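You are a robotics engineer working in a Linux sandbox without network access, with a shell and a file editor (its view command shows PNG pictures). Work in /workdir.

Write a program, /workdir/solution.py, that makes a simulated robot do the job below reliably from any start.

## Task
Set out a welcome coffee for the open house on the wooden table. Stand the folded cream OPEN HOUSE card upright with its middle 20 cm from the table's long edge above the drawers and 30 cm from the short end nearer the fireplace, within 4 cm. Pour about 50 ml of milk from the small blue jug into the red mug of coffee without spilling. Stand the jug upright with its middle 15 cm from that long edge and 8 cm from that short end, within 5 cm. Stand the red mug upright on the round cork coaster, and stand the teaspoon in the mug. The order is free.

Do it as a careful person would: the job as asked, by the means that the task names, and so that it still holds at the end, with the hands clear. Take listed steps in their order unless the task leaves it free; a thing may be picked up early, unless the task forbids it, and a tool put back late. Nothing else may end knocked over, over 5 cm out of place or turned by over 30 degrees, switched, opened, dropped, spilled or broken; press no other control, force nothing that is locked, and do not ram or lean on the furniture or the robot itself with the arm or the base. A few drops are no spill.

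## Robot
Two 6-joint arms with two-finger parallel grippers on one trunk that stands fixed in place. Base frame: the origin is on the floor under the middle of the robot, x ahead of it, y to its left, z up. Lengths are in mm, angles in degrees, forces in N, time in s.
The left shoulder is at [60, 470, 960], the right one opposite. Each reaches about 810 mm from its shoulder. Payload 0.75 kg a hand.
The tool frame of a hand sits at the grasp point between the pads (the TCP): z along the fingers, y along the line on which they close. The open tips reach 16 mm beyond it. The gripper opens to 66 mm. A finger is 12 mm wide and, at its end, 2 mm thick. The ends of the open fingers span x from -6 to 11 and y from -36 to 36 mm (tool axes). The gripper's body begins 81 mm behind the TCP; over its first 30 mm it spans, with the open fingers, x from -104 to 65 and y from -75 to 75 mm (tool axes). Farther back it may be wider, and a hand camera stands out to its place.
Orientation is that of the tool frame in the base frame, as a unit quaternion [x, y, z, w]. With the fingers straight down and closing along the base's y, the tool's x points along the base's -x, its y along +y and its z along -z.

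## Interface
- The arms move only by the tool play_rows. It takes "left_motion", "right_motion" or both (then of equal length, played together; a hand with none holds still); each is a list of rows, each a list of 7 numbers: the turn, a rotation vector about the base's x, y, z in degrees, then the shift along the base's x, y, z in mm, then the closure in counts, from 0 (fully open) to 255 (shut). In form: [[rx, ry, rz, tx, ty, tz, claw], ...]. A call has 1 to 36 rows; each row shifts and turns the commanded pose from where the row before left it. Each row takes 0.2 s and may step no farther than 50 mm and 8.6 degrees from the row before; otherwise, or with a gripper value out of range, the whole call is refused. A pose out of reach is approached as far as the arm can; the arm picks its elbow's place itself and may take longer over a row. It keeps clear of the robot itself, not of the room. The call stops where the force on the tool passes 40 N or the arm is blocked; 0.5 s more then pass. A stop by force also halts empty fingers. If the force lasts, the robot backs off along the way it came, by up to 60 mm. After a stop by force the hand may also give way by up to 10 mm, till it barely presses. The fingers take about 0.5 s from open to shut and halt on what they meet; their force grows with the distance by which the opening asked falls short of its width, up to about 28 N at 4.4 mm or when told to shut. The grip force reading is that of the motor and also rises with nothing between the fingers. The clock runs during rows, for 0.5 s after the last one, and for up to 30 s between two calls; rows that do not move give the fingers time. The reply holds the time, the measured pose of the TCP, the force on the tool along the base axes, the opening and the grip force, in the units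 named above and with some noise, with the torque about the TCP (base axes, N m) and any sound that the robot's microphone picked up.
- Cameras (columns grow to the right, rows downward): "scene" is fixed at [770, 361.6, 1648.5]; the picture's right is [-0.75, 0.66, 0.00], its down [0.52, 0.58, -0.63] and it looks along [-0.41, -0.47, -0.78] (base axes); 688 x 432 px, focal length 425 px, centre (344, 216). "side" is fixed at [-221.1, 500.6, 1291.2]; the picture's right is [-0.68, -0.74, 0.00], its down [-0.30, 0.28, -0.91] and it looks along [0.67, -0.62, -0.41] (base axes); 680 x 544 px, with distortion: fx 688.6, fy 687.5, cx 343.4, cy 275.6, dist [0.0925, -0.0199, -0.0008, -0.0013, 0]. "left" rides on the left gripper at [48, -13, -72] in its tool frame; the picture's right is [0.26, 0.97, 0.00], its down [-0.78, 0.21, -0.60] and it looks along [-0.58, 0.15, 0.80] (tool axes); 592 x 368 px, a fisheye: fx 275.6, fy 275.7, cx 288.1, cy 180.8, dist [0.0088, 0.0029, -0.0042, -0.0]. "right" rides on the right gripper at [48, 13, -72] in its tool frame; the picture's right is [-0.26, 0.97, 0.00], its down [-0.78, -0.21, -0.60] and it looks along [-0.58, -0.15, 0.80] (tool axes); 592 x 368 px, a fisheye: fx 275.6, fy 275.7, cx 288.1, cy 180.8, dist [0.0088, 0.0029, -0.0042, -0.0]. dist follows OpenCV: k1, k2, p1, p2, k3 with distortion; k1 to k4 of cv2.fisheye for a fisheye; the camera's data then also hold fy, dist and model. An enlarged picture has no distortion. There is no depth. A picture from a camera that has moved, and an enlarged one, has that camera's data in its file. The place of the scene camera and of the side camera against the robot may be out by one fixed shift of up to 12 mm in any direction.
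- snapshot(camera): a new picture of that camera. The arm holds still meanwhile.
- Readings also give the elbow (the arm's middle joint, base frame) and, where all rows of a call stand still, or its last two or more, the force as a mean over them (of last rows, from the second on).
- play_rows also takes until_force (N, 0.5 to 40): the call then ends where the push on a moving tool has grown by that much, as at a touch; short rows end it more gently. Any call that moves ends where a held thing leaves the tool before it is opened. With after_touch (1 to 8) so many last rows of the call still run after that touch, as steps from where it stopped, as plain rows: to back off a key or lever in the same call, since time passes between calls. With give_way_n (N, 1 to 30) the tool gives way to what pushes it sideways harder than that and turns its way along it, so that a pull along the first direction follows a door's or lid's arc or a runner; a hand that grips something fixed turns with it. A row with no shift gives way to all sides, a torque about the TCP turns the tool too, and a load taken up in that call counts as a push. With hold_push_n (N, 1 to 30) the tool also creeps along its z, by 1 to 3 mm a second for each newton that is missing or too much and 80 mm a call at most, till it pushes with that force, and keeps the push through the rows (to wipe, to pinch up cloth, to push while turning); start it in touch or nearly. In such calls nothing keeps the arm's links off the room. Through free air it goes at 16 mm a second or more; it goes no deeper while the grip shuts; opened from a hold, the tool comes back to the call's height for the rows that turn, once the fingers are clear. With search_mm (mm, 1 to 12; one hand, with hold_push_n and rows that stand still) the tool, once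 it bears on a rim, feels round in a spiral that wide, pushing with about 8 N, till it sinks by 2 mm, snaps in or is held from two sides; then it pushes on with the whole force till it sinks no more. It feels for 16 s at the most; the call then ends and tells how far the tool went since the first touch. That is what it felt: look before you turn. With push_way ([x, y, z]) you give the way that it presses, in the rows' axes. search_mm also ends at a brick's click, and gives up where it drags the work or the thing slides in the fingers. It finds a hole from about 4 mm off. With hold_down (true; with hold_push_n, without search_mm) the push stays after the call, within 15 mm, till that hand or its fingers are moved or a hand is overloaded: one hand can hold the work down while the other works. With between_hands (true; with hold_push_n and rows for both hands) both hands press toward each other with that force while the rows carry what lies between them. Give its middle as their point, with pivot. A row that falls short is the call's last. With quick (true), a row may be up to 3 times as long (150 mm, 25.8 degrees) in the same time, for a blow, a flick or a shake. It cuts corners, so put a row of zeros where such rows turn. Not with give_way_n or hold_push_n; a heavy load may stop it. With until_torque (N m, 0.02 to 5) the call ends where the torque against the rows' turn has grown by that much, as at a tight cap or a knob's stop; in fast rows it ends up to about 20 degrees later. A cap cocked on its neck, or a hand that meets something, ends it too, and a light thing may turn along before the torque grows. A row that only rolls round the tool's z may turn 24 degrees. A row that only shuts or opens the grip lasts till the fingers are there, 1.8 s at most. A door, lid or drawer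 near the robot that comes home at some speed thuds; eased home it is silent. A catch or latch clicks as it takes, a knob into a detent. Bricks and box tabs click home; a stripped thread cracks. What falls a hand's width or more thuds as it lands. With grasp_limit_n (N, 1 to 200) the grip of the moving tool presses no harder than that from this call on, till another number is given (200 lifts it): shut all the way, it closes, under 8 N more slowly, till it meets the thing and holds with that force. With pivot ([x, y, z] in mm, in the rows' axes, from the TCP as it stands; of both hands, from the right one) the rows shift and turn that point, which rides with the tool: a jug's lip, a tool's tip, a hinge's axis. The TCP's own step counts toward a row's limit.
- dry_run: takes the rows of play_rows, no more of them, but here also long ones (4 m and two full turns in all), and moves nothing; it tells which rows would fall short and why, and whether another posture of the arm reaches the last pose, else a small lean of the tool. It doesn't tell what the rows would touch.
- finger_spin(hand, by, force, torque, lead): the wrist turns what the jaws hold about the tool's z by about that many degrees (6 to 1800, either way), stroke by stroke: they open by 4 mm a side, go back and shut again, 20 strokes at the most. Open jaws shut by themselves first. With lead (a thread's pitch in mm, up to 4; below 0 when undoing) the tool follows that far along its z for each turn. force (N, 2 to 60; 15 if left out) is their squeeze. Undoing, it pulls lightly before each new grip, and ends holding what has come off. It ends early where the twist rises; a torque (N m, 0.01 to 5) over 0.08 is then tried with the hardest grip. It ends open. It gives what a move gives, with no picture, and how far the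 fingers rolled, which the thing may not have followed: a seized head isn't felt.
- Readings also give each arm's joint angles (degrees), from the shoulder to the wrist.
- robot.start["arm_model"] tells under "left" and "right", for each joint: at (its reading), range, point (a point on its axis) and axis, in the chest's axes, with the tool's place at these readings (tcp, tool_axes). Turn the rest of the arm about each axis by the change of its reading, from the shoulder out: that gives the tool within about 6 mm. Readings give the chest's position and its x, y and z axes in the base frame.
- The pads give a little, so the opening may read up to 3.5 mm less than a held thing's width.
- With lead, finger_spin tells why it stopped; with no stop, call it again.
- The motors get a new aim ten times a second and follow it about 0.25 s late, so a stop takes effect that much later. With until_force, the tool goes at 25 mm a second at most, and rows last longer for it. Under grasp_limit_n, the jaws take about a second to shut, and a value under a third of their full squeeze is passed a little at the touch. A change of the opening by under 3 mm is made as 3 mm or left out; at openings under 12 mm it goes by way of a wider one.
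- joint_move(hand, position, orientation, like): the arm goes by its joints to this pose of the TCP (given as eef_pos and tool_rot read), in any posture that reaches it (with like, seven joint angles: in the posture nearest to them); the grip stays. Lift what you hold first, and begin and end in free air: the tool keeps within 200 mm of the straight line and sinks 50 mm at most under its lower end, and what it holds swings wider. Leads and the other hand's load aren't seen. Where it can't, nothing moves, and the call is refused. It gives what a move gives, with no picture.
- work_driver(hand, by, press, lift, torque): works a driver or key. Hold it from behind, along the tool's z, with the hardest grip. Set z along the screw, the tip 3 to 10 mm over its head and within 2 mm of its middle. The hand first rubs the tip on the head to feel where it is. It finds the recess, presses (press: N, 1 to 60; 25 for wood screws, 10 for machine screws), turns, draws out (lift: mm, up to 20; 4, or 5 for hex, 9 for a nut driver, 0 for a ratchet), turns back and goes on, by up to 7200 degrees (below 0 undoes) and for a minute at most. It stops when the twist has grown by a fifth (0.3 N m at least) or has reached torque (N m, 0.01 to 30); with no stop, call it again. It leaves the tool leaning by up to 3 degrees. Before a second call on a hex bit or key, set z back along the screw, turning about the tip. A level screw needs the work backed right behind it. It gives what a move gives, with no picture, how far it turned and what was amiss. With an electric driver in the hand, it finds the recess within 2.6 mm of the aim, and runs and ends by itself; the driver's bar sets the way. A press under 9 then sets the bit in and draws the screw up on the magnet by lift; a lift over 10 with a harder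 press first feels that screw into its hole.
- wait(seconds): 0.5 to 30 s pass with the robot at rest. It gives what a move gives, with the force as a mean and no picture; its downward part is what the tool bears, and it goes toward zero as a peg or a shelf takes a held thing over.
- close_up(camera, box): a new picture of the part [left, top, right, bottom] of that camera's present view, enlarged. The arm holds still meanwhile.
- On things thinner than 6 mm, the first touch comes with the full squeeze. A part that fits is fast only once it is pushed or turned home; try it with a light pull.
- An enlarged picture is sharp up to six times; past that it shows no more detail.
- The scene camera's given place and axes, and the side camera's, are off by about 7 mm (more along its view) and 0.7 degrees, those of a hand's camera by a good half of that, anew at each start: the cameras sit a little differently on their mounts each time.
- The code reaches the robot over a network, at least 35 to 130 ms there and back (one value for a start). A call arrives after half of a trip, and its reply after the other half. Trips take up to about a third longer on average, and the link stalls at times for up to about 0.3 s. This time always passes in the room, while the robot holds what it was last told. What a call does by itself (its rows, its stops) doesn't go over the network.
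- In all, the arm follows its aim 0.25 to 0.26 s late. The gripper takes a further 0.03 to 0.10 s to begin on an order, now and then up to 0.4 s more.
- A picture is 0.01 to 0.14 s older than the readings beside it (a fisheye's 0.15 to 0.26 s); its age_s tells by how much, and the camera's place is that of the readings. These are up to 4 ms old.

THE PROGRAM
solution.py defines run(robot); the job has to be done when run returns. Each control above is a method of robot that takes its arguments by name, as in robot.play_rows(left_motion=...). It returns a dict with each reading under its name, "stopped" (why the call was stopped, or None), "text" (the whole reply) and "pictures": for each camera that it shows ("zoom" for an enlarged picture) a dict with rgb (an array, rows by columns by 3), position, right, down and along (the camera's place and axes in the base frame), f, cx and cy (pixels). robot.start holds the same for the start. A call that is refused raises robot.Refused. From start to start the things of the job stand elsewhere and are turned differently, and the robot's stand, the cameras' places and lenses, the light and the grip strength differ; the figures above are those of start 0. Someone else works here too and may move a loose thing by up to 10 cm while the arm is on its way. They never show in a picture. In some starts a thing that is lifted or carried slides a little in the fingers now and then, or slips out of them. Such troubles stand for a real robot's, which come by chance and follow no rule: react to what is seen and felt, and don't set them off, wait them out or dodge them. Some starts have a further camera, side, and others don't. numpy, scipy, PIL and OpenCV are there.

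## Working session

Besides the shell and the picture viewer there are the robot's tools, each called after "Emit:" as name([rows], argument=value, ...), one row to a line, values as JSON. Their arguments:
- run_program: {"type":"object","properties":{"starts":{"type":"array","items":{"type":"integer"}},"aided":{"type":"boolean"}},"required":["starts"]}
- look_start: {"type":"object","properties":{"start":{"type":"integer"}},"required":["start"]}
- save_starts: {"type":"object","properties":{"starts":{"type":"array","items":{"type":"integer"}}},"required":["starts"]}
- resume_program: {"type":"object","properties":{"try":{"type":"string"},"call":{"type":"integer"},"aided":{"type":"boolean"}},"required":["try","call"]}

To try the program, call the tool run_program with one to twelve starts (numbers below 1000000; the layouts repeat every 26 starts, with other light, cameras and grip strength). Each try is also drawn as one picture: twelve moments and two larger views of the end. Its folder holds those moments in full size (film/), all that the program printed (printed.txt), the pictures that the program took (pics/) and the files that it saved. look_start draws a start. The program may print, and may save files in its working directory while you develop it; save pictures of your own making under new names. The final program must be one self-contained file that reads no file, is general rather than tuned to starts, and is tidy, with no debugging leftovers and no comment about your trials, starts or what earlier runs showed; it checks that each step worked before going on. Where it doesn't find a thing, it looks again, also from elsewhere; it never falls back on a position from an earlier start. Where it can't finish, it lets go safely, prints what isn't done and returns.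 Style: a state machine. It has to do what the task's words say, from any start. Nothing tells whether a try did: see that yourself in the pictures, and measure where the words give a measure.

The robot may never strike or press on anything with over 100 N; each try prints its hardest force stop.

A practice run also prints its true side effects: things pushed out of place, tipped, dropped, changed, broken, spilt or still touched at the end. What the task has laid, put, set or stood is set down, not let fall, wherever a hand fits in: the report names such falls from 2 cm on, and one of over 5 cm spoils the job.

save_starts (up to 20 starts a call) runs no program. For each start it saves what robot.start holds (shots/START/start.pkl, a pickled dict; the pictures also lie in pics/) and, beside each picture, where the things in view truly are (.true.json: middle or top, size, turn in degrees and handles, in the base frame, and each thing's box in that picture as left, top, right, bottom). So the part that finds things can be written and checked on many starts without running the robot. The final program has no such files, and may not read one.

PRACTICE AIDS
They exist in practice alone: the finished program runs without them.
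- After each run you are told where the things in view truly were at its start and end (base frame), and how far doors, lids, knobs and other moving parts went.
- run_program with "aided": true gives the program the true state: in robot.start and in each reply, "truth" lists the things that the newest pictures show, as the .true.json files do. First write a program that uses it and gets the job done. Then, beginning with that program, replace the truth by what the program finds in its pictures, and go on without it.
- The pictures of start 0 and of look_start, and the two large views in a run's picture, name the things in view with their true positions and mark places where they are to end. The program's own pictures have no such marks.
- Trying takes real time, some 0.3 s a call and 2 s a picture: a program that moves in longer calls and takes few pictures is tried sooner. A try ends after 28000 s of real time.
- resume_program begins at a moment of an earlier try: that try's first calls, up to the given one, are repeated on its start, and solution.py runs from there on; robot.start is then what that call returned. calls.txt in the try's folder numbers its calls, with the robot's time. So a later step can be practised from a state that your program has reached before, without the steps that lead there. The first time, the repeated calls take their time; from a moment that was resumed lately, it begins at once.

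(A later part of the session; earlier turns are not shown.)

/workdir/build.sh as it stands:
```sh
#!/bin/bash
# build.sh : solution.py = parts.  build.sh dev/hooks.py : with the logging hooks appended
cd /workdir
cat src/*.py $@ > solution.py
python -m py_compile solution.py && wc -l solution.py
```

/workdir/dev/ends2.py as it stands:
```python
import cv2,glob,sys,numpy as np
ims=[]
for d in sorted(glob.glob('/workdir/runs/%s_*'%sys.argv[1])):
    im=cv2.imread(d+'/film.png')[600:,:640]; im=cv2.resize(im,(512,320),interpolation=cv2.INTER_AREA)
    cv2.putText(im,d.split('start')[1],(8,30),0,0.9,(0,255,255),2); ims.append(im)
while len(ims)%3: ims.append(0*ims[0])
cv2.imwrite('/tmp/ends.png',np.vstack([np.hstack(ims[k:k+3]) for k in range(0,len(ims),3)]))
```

Emit:
run_program(starts=[570,571,572,573,574,575,576,577,578,579,580,581])

```text
start 570: the program ran to its end; ended at 840 s after 704 calls; force stops 0; side effects: none; picture: runs/046_start570/film.png
truly, at the start (base frame, mm): open house sign middle [461.0, 15.0, 788.0], turned 57.0 degrees; milk jug middle [310.0, 197.0, 810.0], turned 45.0 degrees; mug middle [383.0, 112.0, 807.0], turned 135.0 degrees; coaster top [453.0, 198.0, 766.0], turned 45.0 degrees; teaspoon middle [431.0, 304.0, 767.0], turned 135.0 degrees; coffee mug top [396.0, 99.0, 767.0], turned 135.0 degrees; coaster middle [453.0, 198.0, 763.0], turned 45.0 degrees
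truly, at the end (base frame, mm): open house sign middle [545.0, 120.0, 788.0], turned 91.0 degrees; milk jug middle [349.0, 234.0, 810.0], turned -120.0 degrees; mug middle [460.0, 212.0, 813.0], turned 61.0 degrees; coaster top [453.0, 198.0, 766.0], turned 45.0 degrees; teaspoon middle [443.0, 198.0, 830.0], turned -25.0 degrees; coffee mug top [452.0, 197.0, 773.0], turned 61.0 degrees; sign-in sheet middle [603.0, 377.0, 763.0], its own corners [[428.0, 355.0, 763.0], [581.0, 202.0, 764.0], [779.0, 399.0, 764.0], [626.0, 552.0, 764.0]], 100% lying open
truly, parts that move: clipboard clip turns from -6 (shut) to 28 (open) degrees: -4.5 at the start, -4.5 to -4.5 on the way, -4.5 at the end; left table drawer slides from 0 (shut) to 330 (open) mm: 0 at the start, 0 to 0 on the way, 0 at the end; ink pad lid turns from 0 (shut) to 178 (open) degrees: 178 at the start, 178 to 178 on the way, 178 at the end; red zero key slides from 0 (shut) to 6 (open) mm: -0 at the start, -0 to -0 on the way, -0 at the end; tens wheel turns from -10 (shut) to 334 (open) degrees: -0 at the start, -0 to -0 on the way, -0 at the end; ones wheel turns from -10 (shut) to 334 (open) degrees: -0 at the start, -0 to -0 on the way, -0 at the end; count key slides from 0 (shut) to 6 (open) mm: -0 at the start, -0 to -0 on the way, -0 at the end; left number wheel turns from 0 (shut) to 360 (open) degrees: 0 at the start, 0 to 0 on the way, 0 at the end
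things are not where they were
The coffee is set out (50 ml of milk poured)

start 571: the program ran to its end; ended at 722 s after 611 calls; force stops 0; side effects: none; picture: runs/046_start571/film.png
truly, at the start (base frame, mm): open house sign middle [441.0, 32.0, 788.0], turned -133.0 degrees; milk jug middle [257.0, 207.0, 810.0], turned 45.0 degrees; mug middle [383.0, 112.0, 807.0], turned 135.0 degrees; coaster top [453.0, 198.0, 766.0], turned 45.0 degrees; teaspoon middle [431.0, 304.0, 767.0], turned 135.0 degrees; coffee mug top [396.0, 99.0, 767.0], turned 135.0 degrees; coaster middle [453.0, 198.0, 763.0], turned 45.0 degrees
truly, at the end (base frame, mm): open house sign middle [547.0, 117.0, 788.0], turned -90.0 degrees; milk jug middle [358.0, 230.0, 810.0], turned -91.0 degrees; mug middle [461.0, 213.0, 813.0], turned 60.0 degrees; coaster top [453.0, 198.0, 766.0], turned 45.0 degrees; teaspoon middle [442.0, 206.0, 832.0], turned -30.0 degrees; coffee mug top [452.0, 198.0, 773.0], turned 60.0 degrees
truly, parts that move: left table drawer slides from 0 (shut) to 330 (open) mm: 0 at the start, 0 to 0 on the way, 0 at the end; clipboard clip turns from -6 (shut) to 28 (open) degrees: -4.5 at the start, -4.5 to -4.5 on the way, -4.5 at the end; ink pad lid turns from 0 (shut) to 178 (open) degrees: 178 at the start, 178 to 178 on the way, 178 at the end; red zero key slides from 0 (shut) to 6 (open) mm: -0 at the start, -0 to -0 on the way, -0 at the end; count key slides from 0 (shut) to 6 (open) mm: -0 at the start, -0 to -0 on the way, -0 at the end; tens wheel turns from -10 (shut) to 334 (open) degrees: -0 at the start, -0 to -0 on the way, -0 at the end
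The coffee is set out (49 ml of milk poured)

start 572: the program ran to its end; ended at 982 s after 807 calls; force stops 1, the hardest at 40 N; side effects: none; picture: runs/046_start572/film.png
truly, at the start (base frame, mm): open house sign middle [566.0, -91.0, 788.0], turned 117.0 degrees; milk jug middle [381.0, 126.0, 810.0], turned 45.0 degrees; mug middle [454.0, 41.0, 807.0], turned 135.0 degrees; coaster top [523.0, 127.0, 766.0], turned 45.0 degrees; teaspoon middle [502.0, 233.0, 767.0], turned 135.0 degrees; coffee mug top [467.0, 28.0, 767.0], turned 135.0 degrees
truly, at the end (base frame, mm): open house sign middle [602.0, 31.0, 788.0], turned 61.0 degrees; milk jug middle [425.0, 158.0, 810.0], turned -104.0 degrees; mug middle [515.0, 141.0, 813.0], turned 120.0 degrees; coaster top [524.0, 127.0, 766.0], turned 45.0 degrees; teaspoon middle [530.0, 117.0, 831.0], turned 155.0 degrees; coffee mug top [525.0, 126.0, 773.0], turned 120.0 degrees
truly, parts that move: clipboard clip turns from -6 (shut) to 28 (open) degrees: -4.5 at the start, -4.5 to -4.5 on the way, -4.5 at the end; left table drawer slides from 0 (shut) to 330 (open) mm: 0 at the start, 0 to 0 on the way, 0 at the end; ink pad lid turns from 0 (shut) to 178 (open) degrees: 178 at the start, 178 to 178 on the way, 178 at the end; red zero key slides from 0 (shut) to 6 (open) mm: -0 at the start, -0 to -0 on the way, -0 at the end; count key slides from 0 (shut) to 6 (open) mm: -0 at the start, -0 to -0 on the way, -0 at the end; tens wheel turns from -10 (shut) to 334 (open) degrees: -0 at the start, -0 to -0 on the way, -0 at the end; ones wheel turns from -10 (shut) to 334 (open) degrees: -0 at the start, -0 to -0 on the way, -0 at the end; left number wheel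 turns from 0 (shut) to 360 (open) degrees: 0 at the start, 0 to 0 on the way, 0 at the end
carry: the left arm was stopped: stopped in row 7 (left hand): the held thing left the tool; the commanded pose is now the measured one
carry: the left arm was stopped: stopped in row 4 (left hand): the force on the tool passed its limit at 40 N (the readings are from after the stop); the commanded pose is now the measured one
The coffee is set out (52 ml of milk poured)

start 573: the program ran to its end; ended at 622 s after 517 calls; force stops 0; side effects: none; picture: runs/046_start573/film.png
truly, at the start (base frame, mm): open house sign middle [521.0, -9.0, 788.0], turned -14.0 degrees; milk jug middle [257.0, 185.0, 810.0], turned 131.0 degrees; mug middle [388.0, 71.0, 807.0], turned 53.0 degrees; coaster top [453.0, 198.0, 766.0], turned 45.0 degrees; teaspoon middle [431.0, 304.0, 767.0], turned 135.0 degrees; coffee mug top [378.0, 57.0, 767.0], turned 53.0 degrees; coaster middle [453.0, 198.0, 763.0], turned 45.0 degrees; sign-in sheet middle [603.0, 377.0, 763.0], its own corners [[428.0, 355.0, 763.0], [581.0, 202.0, 764.0], [778.0, 399.0, 764.0], [626.0, 552.0, 764.0]], 100% lying open; clipboard middle [615.0, 389.0, 769.0], turned 45.0 degrees
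truly, at the end (base frame, mm): open house sign middle [549.0, 105.0, 788.0], turned 15.0 degrees; milk jug middle [349.0, 230.0, 810.0], turned -120.0 degrees; mug middle [463.0, 212.0, 813.0], turned 60.0 degrees; coaster top [454.0, 197.0, 766.0], turned 45.0 degrees; teaspoon middle [466.0, 201.0, 832.0], turned -143.0 degrees; coffee mug top [454.0, 197.0, 773.0], turned 60.0 degrees
truly, parts that move: clipboard clip turns from -6 (shut) to 28 (open) degrees: -4.5 at the start, -4.5 to -4.5 on the way, -4.5 at the end; left table drawer slides from 0 (shut) to 330 (open) mm: 0 at the start, 0 to 0 on the way, 0 at the end; red zero key slides from 0 (shut) to 6 (open) mm: -0 at the start, -0 to -0 on the way, -0 at the end; count key slides from 0 (shut) to 6 (open) mm: -0 at the start, -0 to -0 on the way, -0 at the end; tens wheel turns from -10 (shut) to 334 (open) degrees: -0 at the start, -0 to -0 on the way, -0 at the end; ones wheel turns from -10 (shut) to 334 (open) degrees: -0 at the start, -0 to -0 on the way, -0 at the end; ink pad lid turns from 0 (shut) to 178 (open) degrees: 178 at the start, 178 to 178 on the way, 178 at the end; left number wheel turns from 0 (shut) to 360 (open) degrees: 0 at the start, 0 to 0 on the way, 0 at the end
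The coffee is set out (57 ml of milk poured)

start 574: the program ran to its end; ended at 928 s after 741 calls; force stops 0; side effects: none; picture: runs/046_start574/film.png
truly, at the start (base frame, mm): open house sign middle [468.0, 35.0, 788.0], turned 46.0 degrees; milk jug middle [345.0, 232.0, 810.0], turned 45.0 degrees; mug middle [401.0, 114.0, 807.0], turned 52.0 degrees; coaster top [488.0, 233.0, 766.0], turned 45.0 degrees; teaspoon middle [467.0, 339.0, 767.0], turned 135.0 degrees; coffee mug top [390.0, 100.0, 767.0], turned 52.0 degrees
truly, at the end (base frame, mm): open house sign middle [584.0, 153.0, 788.0], turned 106.0 degrees; milk jug middle [390.0, 268.0, 810.0], turned -105.0 degrees; mug middle [498.0, 248.0, 813.0], turned 60.0 degrees; coaster top [488.0, 233.0, 766.0], turned 45.0 degrees; teaspoon middle [493.0, 242.0, 831.0], turned -126.0 degrees; coffee mug top [489.0, 232.0, 773.0], turned 60.0 degrees
truly, parts that move: left table drawer slides from 0 (shut) to 330 (open) mm: 0 at the start, 0 to 0 on the way, 0 at the end; clipboard clip turns from -6 (shut) to 28 (open) degrees: -4.5 at the start, -4.5 to -4.5 on the way, -4.5 at the end; ink pad lid turns from 0 (shut) to 178 (open) degrees: 178 at the start, 178 to 178 on the way, 178 at the end; red zero key slides from 0 (shut) to 6 (open) mm: -0 at the start, -0 to -0 on the way, -0 at the end; count key slides from 0 (shut) to 6 (open) mm: -0 at the start, -0 to -0 on the way, -0 at the end; ones wheel turns from -10 (shut) to 334 (open) degrees: -0 at the start, -0 to -0 on the way, -0 at the end; left number wheel turns from 0 (shut) to 360 (open) degrees: 0 at the start, 0 to 0 on the way, 0 at the end; tens wheel turns from -10 (shut) to 334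 (open) degrees: -0 at the start, -0 to -0 on the way, -0 at the end
things are not where they were
The coffee is set out (51 ml of milk poured)

start 575: the program ran to its end; ended at 567 s after 492 calls; force stops 0; side effects: none; picture: runs/046_start575/film.png
truly, at the start (base frame, mm): open house sign middle [478.0, -54.0, 788.0], turned 140.0 degrees; milk jug middle [270.0, 179.0, 810.0], turned -141.0 degrees; mug middle [380.0, 108.0, 807.0], turned -48.0 degrees; coaster top [453.0, 198.0, 766.0], turned 45.0 degrees; teaspoon middle [431.0, 304.0, 767.0], turned 135.0 degrees; coffee mug top [368.0, 121.0, 767.0], turned -48.0 degrees; coaster middle [453.0, 198.0, 763.0], turned 45.0 degrees
truly, at the end (base frame, mm): open house sign middle [544.0, 118.0, 788.0], turned 91.0 degrees; milk jug middle [351.0, 232.0, 810.0], turned -120.0 degrees; mug middle [472.0, 198.0, 813.0], turned 0.0 degrees; coaster top [453.0, 198.0, 766.0], turned 45.0 degrees; teaspoon middle [468.0, 203.0, 833.0], turned -155.0 degrees; coffee mug top [454.0, 198.0, 773.0], turned 0.0 degrees
truly, parts that move: left table drawer slides from 0 (shut) to 330 (open) mm: 0 at the start, 0 to 0 on the way, 0 at the end; clipboard clip turns from -6 (shut) to 28 (open) degrees: -4.5 at the start, -4.5 to -4.5 on the way, -4.5 at the end; ink pad lid turns from 0 (shut) to 178 (open) degrees: 178 at the start, 178 to 178 on the way, 178 at the end; red zero key slides from 0 (shut) to 6 (open) mm: -0 at the start, -0 to -0 on the way, -0 at the end; count key slides from 0 (shut) to 6 (open) mm: -0 at the start, -0 to -0 on the way, -0 at the end; tens wheel turns from -10 (shut) to 334 (open) degrees: -0 at the start, -0 to -0 on the way, -0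 at the end; ones wheel turns from -10 (shut) to 334 (open) degrees: -0 at the start, -0 to -0 on the way, -0 at the end
The coffee is set out (50 ml of milk poured)

start 576: the program ran to its end; ended at 577 s after 490 calls; force stops 0; side effects: none; picture: runs/046_start576/film.png
truly, at the start (base frame, mm): open house sign middle [551.0, -50.0, 788.0], turned 2.0 degrees; milk jug middle [267.0, 143.0, 810.0], turned 59.0 degrees; mug middle [355.0, 35.0, 807.0], turned 49.0 degrees; coaster top [453.0, 127.0, 766.0], turned 45.0 degrees; teaspoon middle [431.0, 233.0, 767.0], turned 135.0 degrees; coffee mug top [343.0, 22.0, 767.0], turned 49.0 degrees; coaster middle [453.0, 127.0, 763.0], turned 45.0 degrees; sign-in sheet middle [603.0, 307.0, 763.0], its own corners [[428.0, 285.0, 763.0], [581.0, 132.0, 764.0], [778.0, 329.0, 764.0], [626.0, 482.0, 764.0]], 100% lying open; clipboard middle [615.0, 318.0, 769.0], turned 45.0 degrees
truly, at the end (base frame, mm): open house sign middle [548.0, 39.0, 788.0], turned 45.0 degrees; milk jug middle [348.0, 163.0, 810.0], turned -135.0 degrees; mug middle [466.0, 138.0, 813.0], turned 45.0 degrees; coaster top [453.0, 127.0, 766.0], turned 45.0 degrees; teaspoon middle [466.0, 127.0, 832.0], turned -167.0 degrees; coffee mug top [453.0, 126.0, 773.0], turned 45.0 degrees
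truly, parts that move: clipboard clip turns from -6 (shut) to 28 (open) degrees: -4.5 at the start, -4.5 to -4.5 on the way, -4.5 at the end; ink pad lid turns from 0 (shut) to 178 (open) degrees: 178 at the start, 178 to 178 on the way, 178 at the end; red zero key slides from 0 (shut) to 6 (open) mm: -0 at the start, -0 to -0 on the way, -0 at the end; tens wheel turns from -10 (shut) to 334 (open) degrees: -0 at the start, -0 to -0 on the way, -0 at the end; count key slides from 0 (shut) to 6 (open) mm: -0 at the start, -0 to -0 on the way, -0 at the end; left number wheel turns from 0 (shut) to 360 (open) degrees: 0 at the start, 0 to 0 on the way, 0 at the end; ones wheel turns from -10 (shut) to 334 (open) degrees: -0 at the start, -0 to -0 on the way, -0 at the end
The coffee is set out (52 ml of milk poured)

start 577: the program ran to its end; ended at 656 s after 517 calls; force stops 0; side effects: none; picture: runs/046_start577/film.png
truly, at the start (base frame, mm): open house sign middle [533.0, -59.0, 788.0], turned 23.0 degrees; milk jug middle [310.0, 197.0, 810.0], turned 45.0 degrees; mug middle [392.0, 75.0, 807.0], turned -48.0 degrees; coaster top [453.0, 198.0, 766.0], turned 45.0 degrees; teaspoon middle [431.0, 304.0, 767.0], turned 135.0 degrees; coffee mug top [380.0, 88.0, 767.0], turned -48.0 degrees; sign-in sheet middle [603.0, 377.0, 763.0], its own corners [[428.0, 355.0, 763.0], [581.0, 202.0, 764.0], [778.0, 399.0, 764.0], [626.0, 552.0, 764.0]], 100% lying open; coaster middle [453.0, 198.0, 763.0], turned 45.0 degrees; clipboard middle [615.0, 389.0, 769.0], turned 45.0 degrees
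truly, at the end (base frame, mm): open house sign middle [529.0, 103.0, 788.0], turned 30.0 degrees; milk jug middle [351.0, 229.0, 810.0], turned -105.0 degrees; mug middle [472.0, 197.0, 813.0], turned 0.0 degrees; coaster top [453.0, 198.0, 766.0], turned 45.0 degrees; teaspoon middle [466.0, 203.0, 832.0], turned -151.0 degrees; coffee mug top [454.0, 196.0, 773.0], turned 0.0 degrees; sign-in sheet middle [603.0, 377.0, 763.0], its own corners [[428.0, 355.0, 763.0], [581.0, 202.0, 764.0], [778.0, 399.0, 764.0], [626.0, 552.0, 764.0]], 100% lying open
truly, parts that move: left table drawer slides from 0 (shut) to 330 (open) mm: 0 at the start, 0 to 0 on the way, 0 at the end; clipboard clip turns from -6 (shut) to 28 (open) degrees: -4.5 at the start, -4.5 to -4.5 on the way, -4.5 at the end; ink pad lid turns from 0 (shut) to 178 (open) degrees: 178 at the start, 178 to 178 on the way, 178 at the end; red zero key slides from 0 (shut) to 6 (open) mm: -0 at the start, -0 to -0 on the way, -0 at the end; count key slides from 0 (shut) to 6 (open) mm: -0 at the start, -0 to -0 on the way, -0 at the end; left number wheel turns from 0 (shut) to 360 (open) degrees: 0 at the start, 0 to 0 on the way, 0 at the end; middle number wheel turns from 0 (shut) to 360 (open) degrees: 0 at the start, 0 to 0 on the way, 0 at the end; right number wheel turns from 0 (shut) to 360 (open) degrees: 0 at the start, 0 to 0 on the way, 0 at the end
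The coffee is set out (50 ml of milk poured)

start 578: the program ran to its end; ended at 647 s after 535 calls; force stops 0; side effects: none; picture: runs/046_start578/film.png
truly, at the start (base frame, mm): open house sign middle [548.0, 5.0, 788.0], turned 120.0 degrees; milk jug middle [287.0, 227.0, 810.0], turned 59.0 degrees; mug middle [348.0, 101.0, 807.0], turned -37.0 degrees; coaster top [453.0, 198.0, 766.0], turned 45.0 degrees; teaspoon middle [431.0, 304.0, 767.0], turned 135.0 degrees; coaster middle [453.0, 198.0, 763.0], turned 45.0 degrees
truly, at the end (base frame, mm): open house sign middle [547.0, 117.0, 788.0], turned 120.0 degrees; milk jug middle [349.0, 231.0, 810.0], turned -134.0 degrees; mug middle [472.0, 196.0, 813.0], turned 0.0 degrees; coaster top [453.0, 198.0, 766.0], turned 45.0 degrees; teaspoon middle [468.0, 199.0, 833.0], turned -169.0 degrees; coffee mug top [454.0, 196.0, 773.0], turned 0.0 degrees; sign-in sheet middle [603.0, 377.0, 763.0], its own corners [[428.0, 355.0, 763.0], [581.0, 202.0, 764.0], [778.0, 399.0, 764.0], [626.0, 552.0, 764.0]], 100% lying open
truly, parts that move: left table drawer slides from 0 (shut) to 330 (open) mm: 0 at the start, 0 to 0 on the way, 0 at the end; clipboard clip turns from -6 (shut) to 28 (open) degrees: -4.5 at the start, -4.5 to -4.5 on the way, -4.5 at the end; ink pad lid turns from 0 (shut) to 178 (open) degrees: 178 at the start, 178 to 178 on the way, 178 at the end; red zero key slides from 0 (shut) to 6 (open) mm: -0 at the start, -0 to -0 on the way, -0 at the end; count key slides from 0 (shut) to 6 (open) mm: -0 at the start, -0 to -0 on the way, -0 at the end; left number wheel turns from 0 (shut) to 360 (open) degrees: 0 at the start, 0 to 0 on the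 way, 0 at the end; middle number wheel turns from 0 (shut) to 360 (open) degrees: 0 at the start, 0 to 0 on the way, 0 at the end; right number wheel turns from 0 (shut) to 360 (open) degrees: 0 at the start, 0 to 0 on the way, 0 at the end
things are not where they were
The coffee is set out (51 ml of milk poured)

start 579: the program ran to its end; ended at 550 s after 494 calls; force stops 0; side effects: none; picture: runs/046_start579/film.png
truly, at the start (base frame, mm): open house sign middle [383.0, -368.0, 788.0], turned 159.0 degrees; milk jug middle [313.0, -42.0, 810.0], turned -3.0 degrees; mug middle [314.0, -205.0, 807.0], turned -102.0 degrees; coaster top [460.0, -180.0, 766.0], turned 0.0 degrees; teaspoon middle [520.0, -90.0, 767.0], turned 90.0 degrees; coffee mug top [318.0, -187.0, 767.0], turned -102.0 degrees; coaster middle [460.0, -180.0, 763.0], turned 0.0 degrees
truly, at the end (base frame, mm): open house sign middle [475.0, -303.0, 788.0], turned 165.0 degrees; milk jug middle [415.0, -84.0, 810.0], turned 180.0 degrees; mug middle [457.0, -195.0, 813.0], turned -105.0 degrees; coaster top [460.0, -180.0, 766.0], turned 0.0 degrees; teaspoon middle [463.0, -190.0, 832.0], turned 99.0 degrees; coffee mug top [462.0, -178.0, 773.0], turned -105.0 degrees; red zero key middle [569.0, -559.0, 783.0], slid to -0.0 (shut 0.0, open 6.0); count key middle [569.0, -592.0, 783.0], slid to -0.0 (shut 0.0, open 6.0); tens wheel middle [611.0, -572.0, 792.0], turned to -0.0 degrees (shut -10.0, open 334.0); ones wheel middle [611.0, -587.0, 792.0], turned to -0.0 degrees (shut -10.0, open 334.0); visitor counter middle [592.0, -580.0, 785.0], turned 0.0 degrees; pen middle [630.0, -495.0, 765.0], turned 4.0 degrees; visitor card middle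 [600.0, -390.0, 760.0], its own corners [[562.0, -327.0, 760.0], [562.0, -454.0, 760.0], [638.0, -454.0, 760.0], [638.0, -327.0, 760.0]], 100% lying open
truly, parts that move: red zero key slides from 0 (shut) to 6 (open) mm: -0 at the start, -0 to -0 on the way, -0 at the end; count key slides from 0 (shut) to 6 (open) mm: -0 at the start, -0 to -0 on the way, -0 at the end; tens wheel turns from -10 (shut) to 334 (open) degrees: -0 at the start, -0 to -0 on the way, -0 at the end; left number wheel turns from 0 (shut) to 360 (open) degrees: 0 at the start, 0 to 0 on the way, 0 at the end; clipboard clip turns from -6 (shut) to 28 (open) degrees: -4.5 at the start, -4.5 to -4.5 on the way, -4.5 at the end; ink pad lid turns from 0 (shut) to 178 (open) degrees: 178 at the start, 178 to 178 on the way, 178 at the end; key box lid turns from 0 (shut) to 110 (open) degrees: -0 at the start, -0 to -0 on the way, -0 at the end; left table drawer slides from 0 (shut) to 330 (open) mm: 0 at the start, 0 to 0 on the way, 0 at the end
things are not where they were
The coffee is set out (53 ml of milk poured)

start 580: the program ran to its end; ended at 681 s after 599 calls; force stops 0; side effects: none; picture: runs/046_start580/film.png
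truly, at the start (base frame, mm): open house sign middle [474.0, -49.0, 788.0], turned -42.0 degrees; milk jug middle [274.0, 204.0, 810.0], turned 39.0 degrees; mug middle [394.0, 53.0, 807.0], turned 108.0 degrees; coaster top [453.0, 198.0, 766.0], turned 45.0 degrees; teaspoon middle [431.0, 304.0, 767.0], turned 135.0 degrees; coffee mug top [400.0, 36.0, 767.0], turned 108.0 degrees; coaster middle [453.0, 198.0, 763.0], turned 45.0 degrees
truly, at the end (base frame, mm): open house sign middle [545.0, 116.0, 788.0], turned -45.0 degrees; milk jug middle [349.0, 230.0, 810.0], turned -120.0 degrees; mug middle [457.0, 215.0, 813.0], turned 75.0 degrees; coaster top [453.0, 198.0, 766.0], turned 45.0 degrees; teaspoon middle [462.0, 199.0, 830.0], turned 169.0 degrees; coffee mug top [453.0, 198.0, 773.0], turned 75.0 degrees
truly, parts that move: left table drawer slides from 0 (shut) to 330 (open) mm: 0 at the start, 0 to 0 on the way, 0 at the end; clipboard clip turns from -6 (shut) to 28 (open) degrees: -4.5 at the start, -4.5 to -4.5 on the way, -4.5 at the end; ink pad lid turns from 0 (shut) to 178 (open) degrees: 178 at the start, 178 to 178 on the way, 178 at the end; red zero key slides from 0 (shut) to 6 (open) mm: -0 at the start, -0 to -0 on the way, -0 at the end; count key slides from 0 (shut) to 6 (open) mm: -0 at the start, -0 to -0 on the way, -0 at the end; ones wheel turns from -10 (shut) to 334 (open) degrees: -0 at the start, -0 to -0 on the way, -0 at the end; left number wheel turns from 0 (shut) to 360 (open) degrees: 0 at the start, 0 to 0 on the way, 0 at the end; tens wheel turns from -10 (shut) to 334 (open) degrees: -0 at the start, -0 to -0 on the way, -0 at the end
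The coffee is set out (51 ml of milk poured)

start 581: the program ran to its end; ended at 708 s after 581 calls; force stops 0; side effects: none; picture: runs/046_start581/film.png
truly, at the start (base frame, mm): open house sign middle [494.0, -35.0, 788.0], turned -76.0 degrees; milk jug middle [287.0, 182.0, 810.0], turned 41.0 degrees; mug middle [366.0, 86.0, 807.0], turned -164.0 degrees; coaster top [453.0, 198.0, 766.0], turned 45.0 degrees; teaspoon middle [431.0, 304.0, 767.0], turned 135.0 degrees; coffee mug top [383.0, 90.0, 767.0], turned -164.0 degrees; coaster middle [453.0, 198.0, 763.0], turned 45.0 degrees
truly, at the end (base frame, mm): open house sign middle [550.0, 116.0, 788.0], turned -89.0 degrees; milk jug middle [353.0, 226.0, 810.0], turned -120.0 degrees; mug middle [458.0, 216.0, 813.0], turned 76.0 degrees; coaster top [453.0, 198.0, 766.0], turned 45.0 degrees; teaspoon middle [450.0, 210.0, 831.0], turned -85.0 degrees; coffee mug top [454.0, 199.0, 773.0], turned 76.0 degrees; sign-in sheet middle [603.0, 377.0, 763.0], its own corners [[428.0, 355.0, 763.0], [581.0, 202.0, 764.0], [779.0, 399.0, 764.0], [626.0, 552.0, 764.0]], 100% lying open
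truly, parts that move: clipboard clip turns from -6 (shut) to 28 (open) degrees: -4.5 at the start, -4.5 to -4.5 on the way, -4.5 at the end; ink pad lid turns from 0 (shut) to 178 (open) degrees: 178 at the start, 178 to 178 on the way, 178 at the end; red zero key slides from 0 (shut) to 6 (open) mm: -0 at the start, -0 to -0 on the way, -0 at the end; tens wheel turns from -10 (shut) to 334 (open) degrees: -0 at the start, -0 to -0 on the way, -0 at the end; count key slides from 0 (shut) to 6 (open) mm: -0 at the start, -0 to -0 on the way, -0 at the end; ones wheel turns from -10 (shut) to 334 (open) degrees: -0 at the start, -0 to -0 on the way, -0 at the end; left number wheel turns from 0 (shut) to 360 (open) degrees: 0 at the start, 0 to 0 on the way, 0 at the end
things are not where they were
The coffee is set out (55 ml of milk poured)
```

```bash
cd /workdir && python dev/ends2.py 046; cat runs/046_start572/printed.txt | head; sed -n 1,400p runs/046_start572/calls.txt | grep -n -i "stop\|left the tool\|thud\|heard" | cut -c1-260 | head; ls runs/046_start572 runs/046_start572/film
```

```text
carry: the left arm was stopped: stopped in row 7 (left hand): the held thing left the tool; the commanded pose is now the measured one
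carry: the left arm was stopped: stopped in row 4 (left hand): the force on the tool passed its limit at 40 N (the readings are from after the stop); the commanded pose is now the measured one
The coffee is set out (52 ml of milk poured)
runs/046_start572:
calls.txt
film
film.png
pics
printed.txt
solution.py

runs/046_start572/film:
00_0s.png
01_29s.png
02_87s.png
03_123s.png
04_177s.png
05_221s.png
06_316s.png
07_404s.png
08_556s.png
09_689s.png
10_896s.png
11_982s.png
```

View /tmp/ends.png

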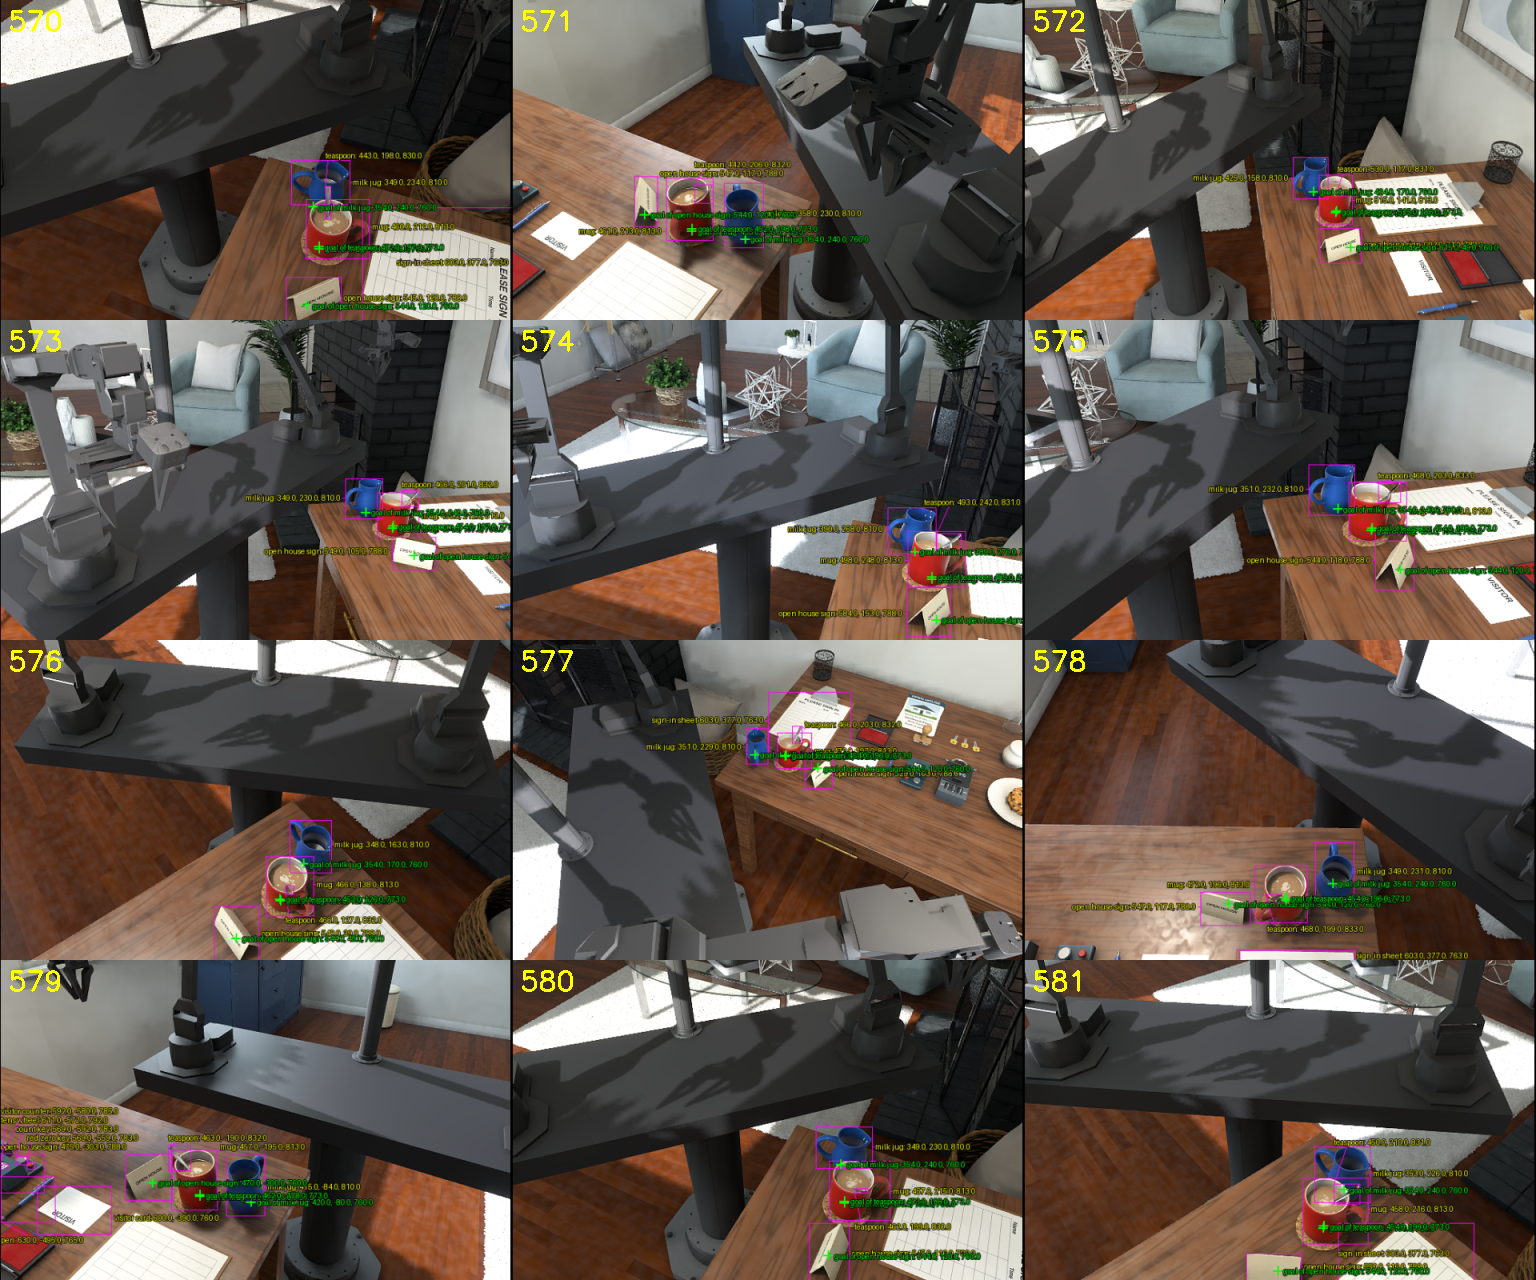

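```bash
cd /workdir && head -5 runs/046_start572/calls.txt | cut -c1-200; grep -n "stopped\|force" runs/046_start572/calls.txt | cut -c1-220 | head; ls runs/046_start572/pics | wc -l; ls runs/046_start572/pics | sed -n '1,12p'
```

```text
1 2.4 s joint_move
2 4.6 s play_rows
3 5.4 s joint_move
4 8.3 s play_rows
5 8.4 s close_up
662
000_left.json
000_left.png
000_right.json
000_right.png
000_scene.json
000_scene.png
000_side.json
000_side.png
006_zoom.json
006_zoom.png
007_zoom.json
007_zoom.png
```

View /workdir/runs/046_start572/film.png

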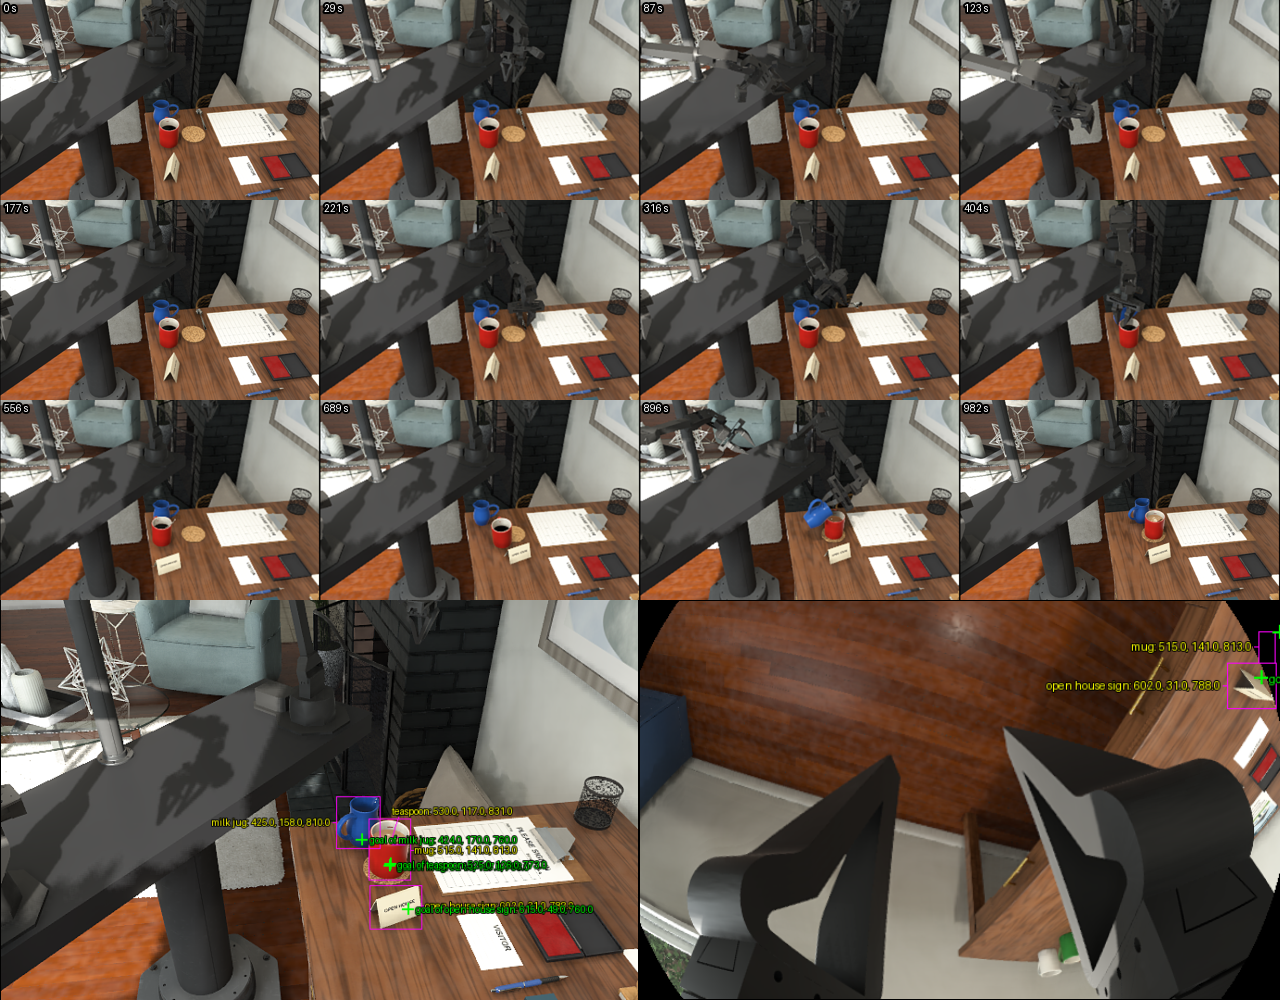

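```bash
cd /workdir && awk '$2>195 && $2<430 {printf "%s:%s:%s ", $1,int($2),substr($4,1,4)}' runs/046_start572/calls.txt; echo; python - <<'EOF'
import glob,json,cv2,numpy as np,os
t={int(l.split()[0]):float(l.split()[1]) for l in open('/workdir/runs/046_start572/calls.txt') if l[0].isdigit()}
fs=[f for f in sorted(glob.glob('/workdir/runs/046_start572/pics/*_left.png')) if 205<t.get(int(os.path.basename(f)[:3]),0)<420]
ims=[]
for f in fs:
    n=int(os.path.basename(f)[:3]); im=cv2.resize(cv2.imread(f),(370,230)); cv2.putText(im,'%d %.0fs'%(n,t[n]),(4,18),0,0.6,(0,255,255),2); ims.append(im)
while len(ims)%5: ims.append(0*ims[0])
cv2.imwrite('/tmp/x.png',np.vstack([np.hstack(ims[i:i+5]) for i in range(0,len(ims),5)]))
EOF
```

```text
80:195:play 81:196:play 82:196:snap 83:196:clos 84:196:clos 85:198:play 86:199:wait 87:200:play 88:201:play 89:202:play 90:204:play 91:205:play 92:206:play 93:206:snap 94:206:clos 95:206:clos 96:208:play 97:209:wait 98:210:play 99:212:play 100:213:play 101:214:play 102:215:play 103:215:snap 104:215:clos 105:215:clos 106:217:play 107:218:wait 108:219:play 109:221:play 110:222:play 111:224:play 112:225:wait 113:226:play 114:226:snap 115:226:clos 116:226:clos 117:229:play 118:230:join 119:231:play 120:234:play 121:235:play 122:235:snap 123:235:clos 124:235:clos 125:235:clos 126:236:clos 127:245:clos 128:245:clos 129:249:play 130:249:clos 131:249:clos 132:265:play 133:272:play 134:273:play 135:273:snap 136:273:clos 137:273:clos 138:275:play 139:276:wait 140:277:play 141:278:play 142:278:snap 143:278:clos 144:278:clos 145:281:play 146:282:wait 147:283:play 148:284:play 149:286:play 150:286:play 151:287:snap 152:287:clos 153:287:clos 154:289:play 155:290:wait 156:291:play 157:292:play 158:293:play 159:294:play 160:295:play 161:297:play 162:298:play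 163:299:play 164:300:play 165:302:play 166:304:play 167:305:wait 168:306:play 169:306:snap 170:306:clos 171:306:clos 172:308:play 173:316:play 174:324:play 175:325:play 176:326:play 177:326:snap 178:326:clos 179:326:clos 180:328:play 181:329:wait 182:330:play 183:334:play 184:335:wait 185:336:play 186:338:play 187:339:play 188:340:play 189:341:play 190:342:play 191:343:play 192:345:play 193:346:play 194:346:snap 195:346:clos 196:346:clos 197:348:play 198:351:play 199:352:play 200:352:snap 201:352:clos 202:352:clos 203:360:play 204:362:play 205:362:clos 206:363:clos 207:379:play 208:383:play 209:384:play 210:384:snap 211:384:clos 212:384:clos 213:386:play 214:387:wait 215:388:play 216:390:play 217:391:play 218:392:play 219:392:snap 220:392:clos 221:392:clos 222:394:play 223:396:wait 224:397:play 225:398:play 226:399:play 227:400:play 228:401:play 229:402:play 230:404:play 231:405:play 232:406:play 233:406:snap 234:406:clos 235:406:clos 236:408:play 237:410:play 238:411:wait 239:412:play 240:413:play 241:414:play 242:415:play 243:416:play 244:416:snap 245:416:clos 246:416:clos 247:420:play 248:421:wait 249:422:play 250:422:snap 251:422:clos 252:422:clos 253:424:play 254:425:wait 255:426:play 256:426:snap 257:426:clos 258:426:clos 259:429:play 
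```

View /tmp/x.png

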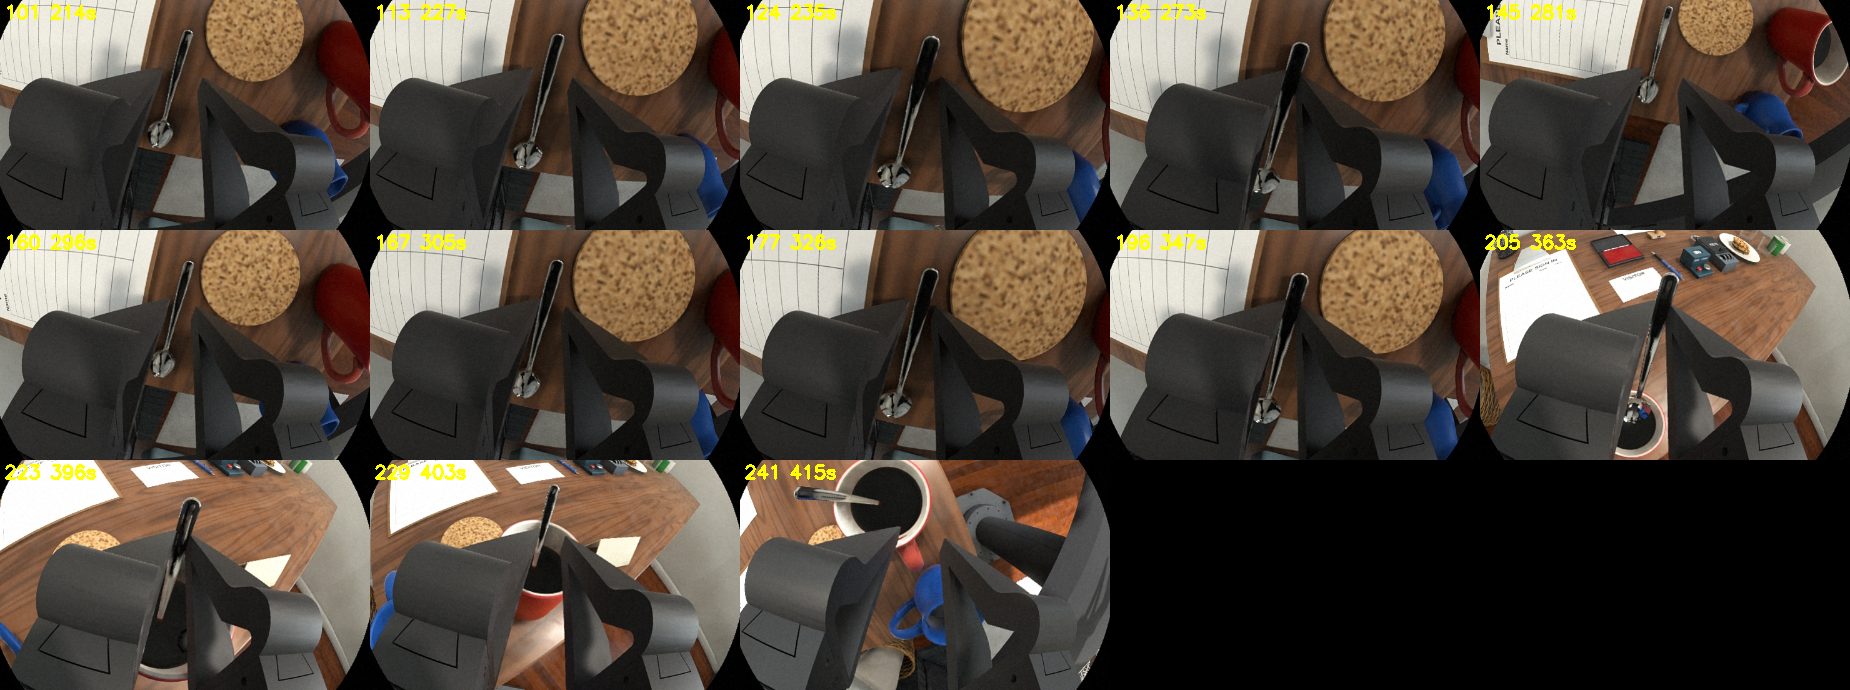

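```bash
cd /workdir && python - <<'EOF'
import glob,json,cv2,numpy as np,os
fs=[f for f in sorted(glob.glob('/workdir/runs/046_start572/pics/*_left.png')) if 245<int(os.path.basename(f)[:3])<760]
ims=[]
for f in fs[:48]:
    n=int(os.path.basename(f)[:3]); im=cv2.resize(cv2.imread(f),(320,200)); cv2.putText(im,'%d'%n,(4,18),0,0.6,(0,255,255),2); ims.append(im)
while len(ims)%6: ims.append(0*ims[0])
cv2.imwrite('/tmp/x.png',np.vstack([np.hstack(ims[i:i+6]) for i in range(0,len(ims),6)]))
EOF
```

```text
(no output)
```

View /tmp/x.png

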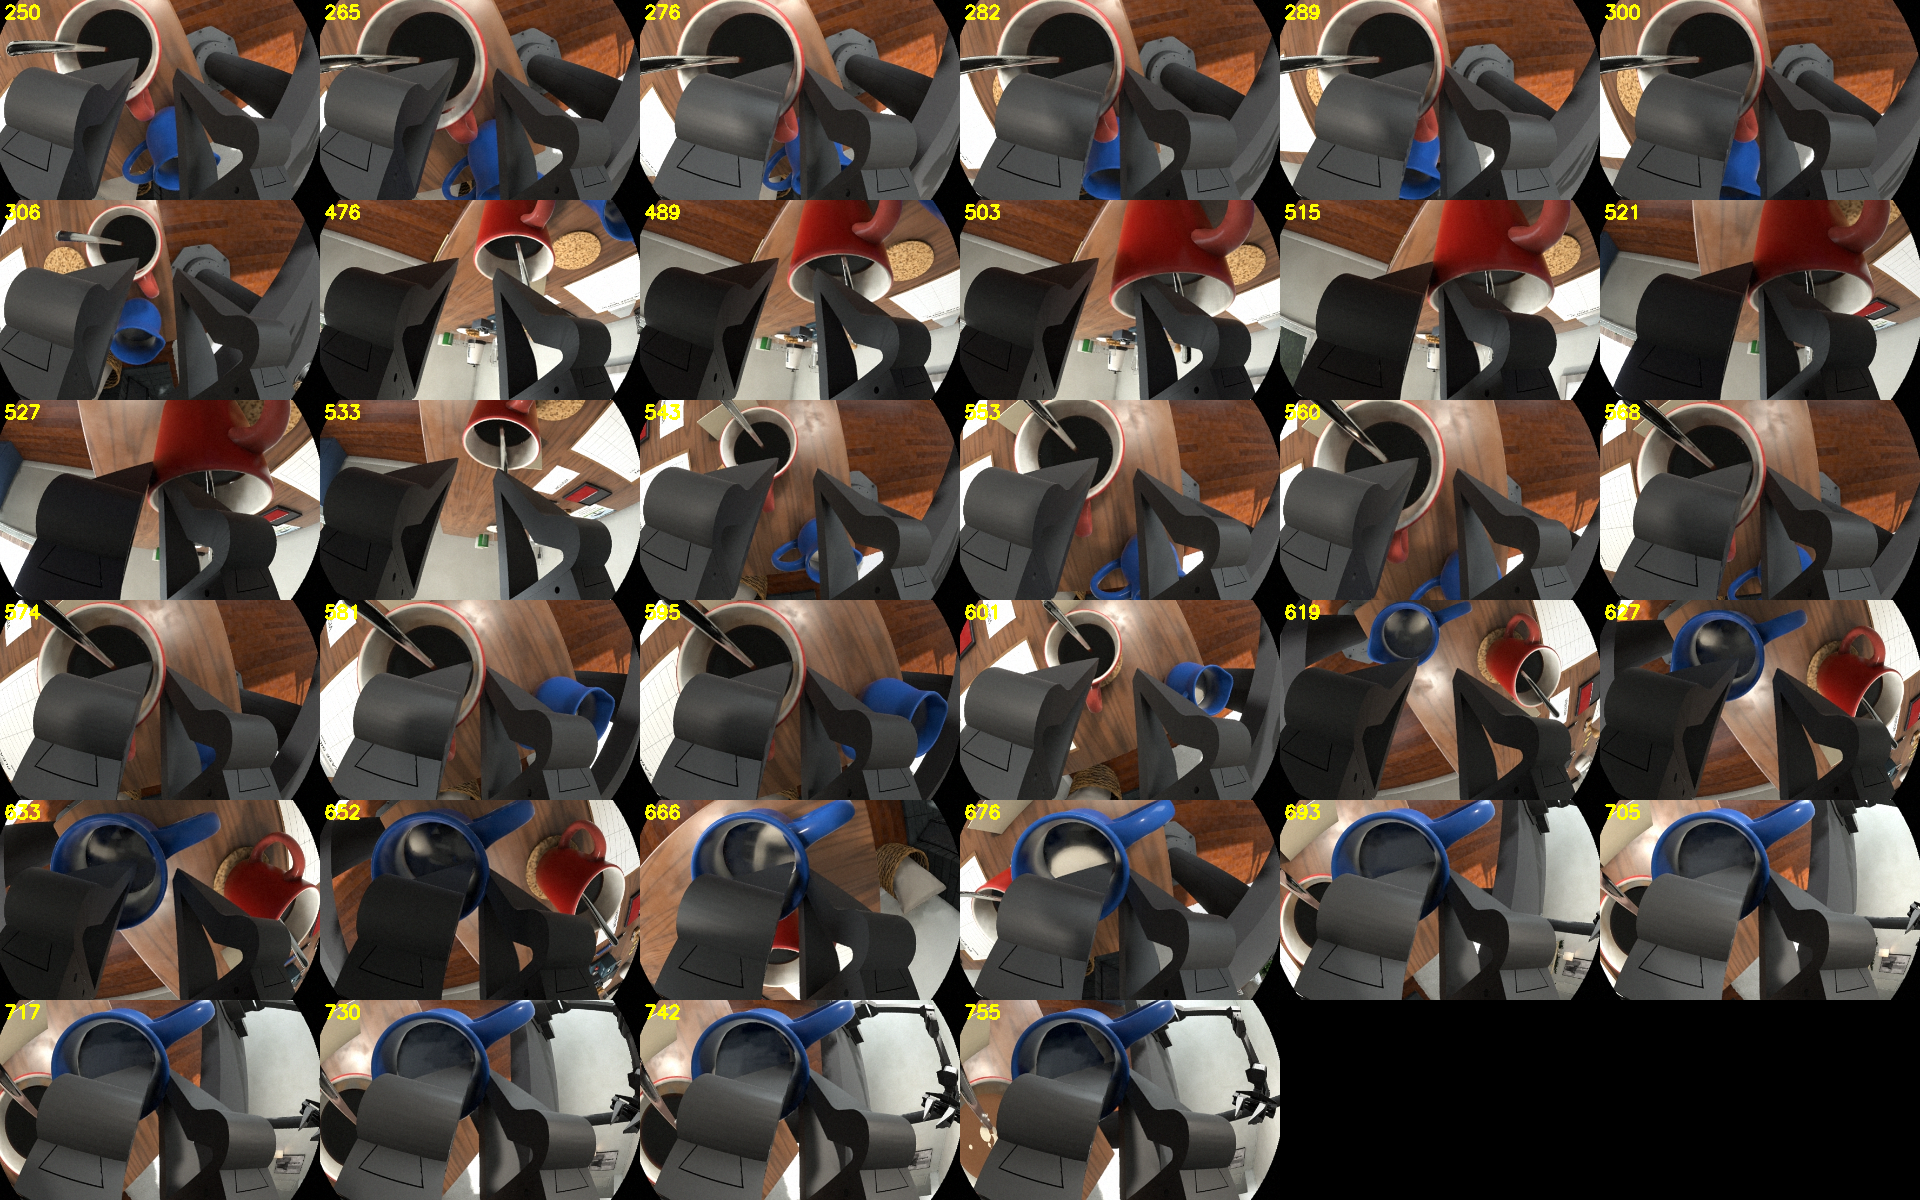

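```bash
cd /workdir && ./build.sh dev/hooks.py
```

```text
2639 solution.py
```

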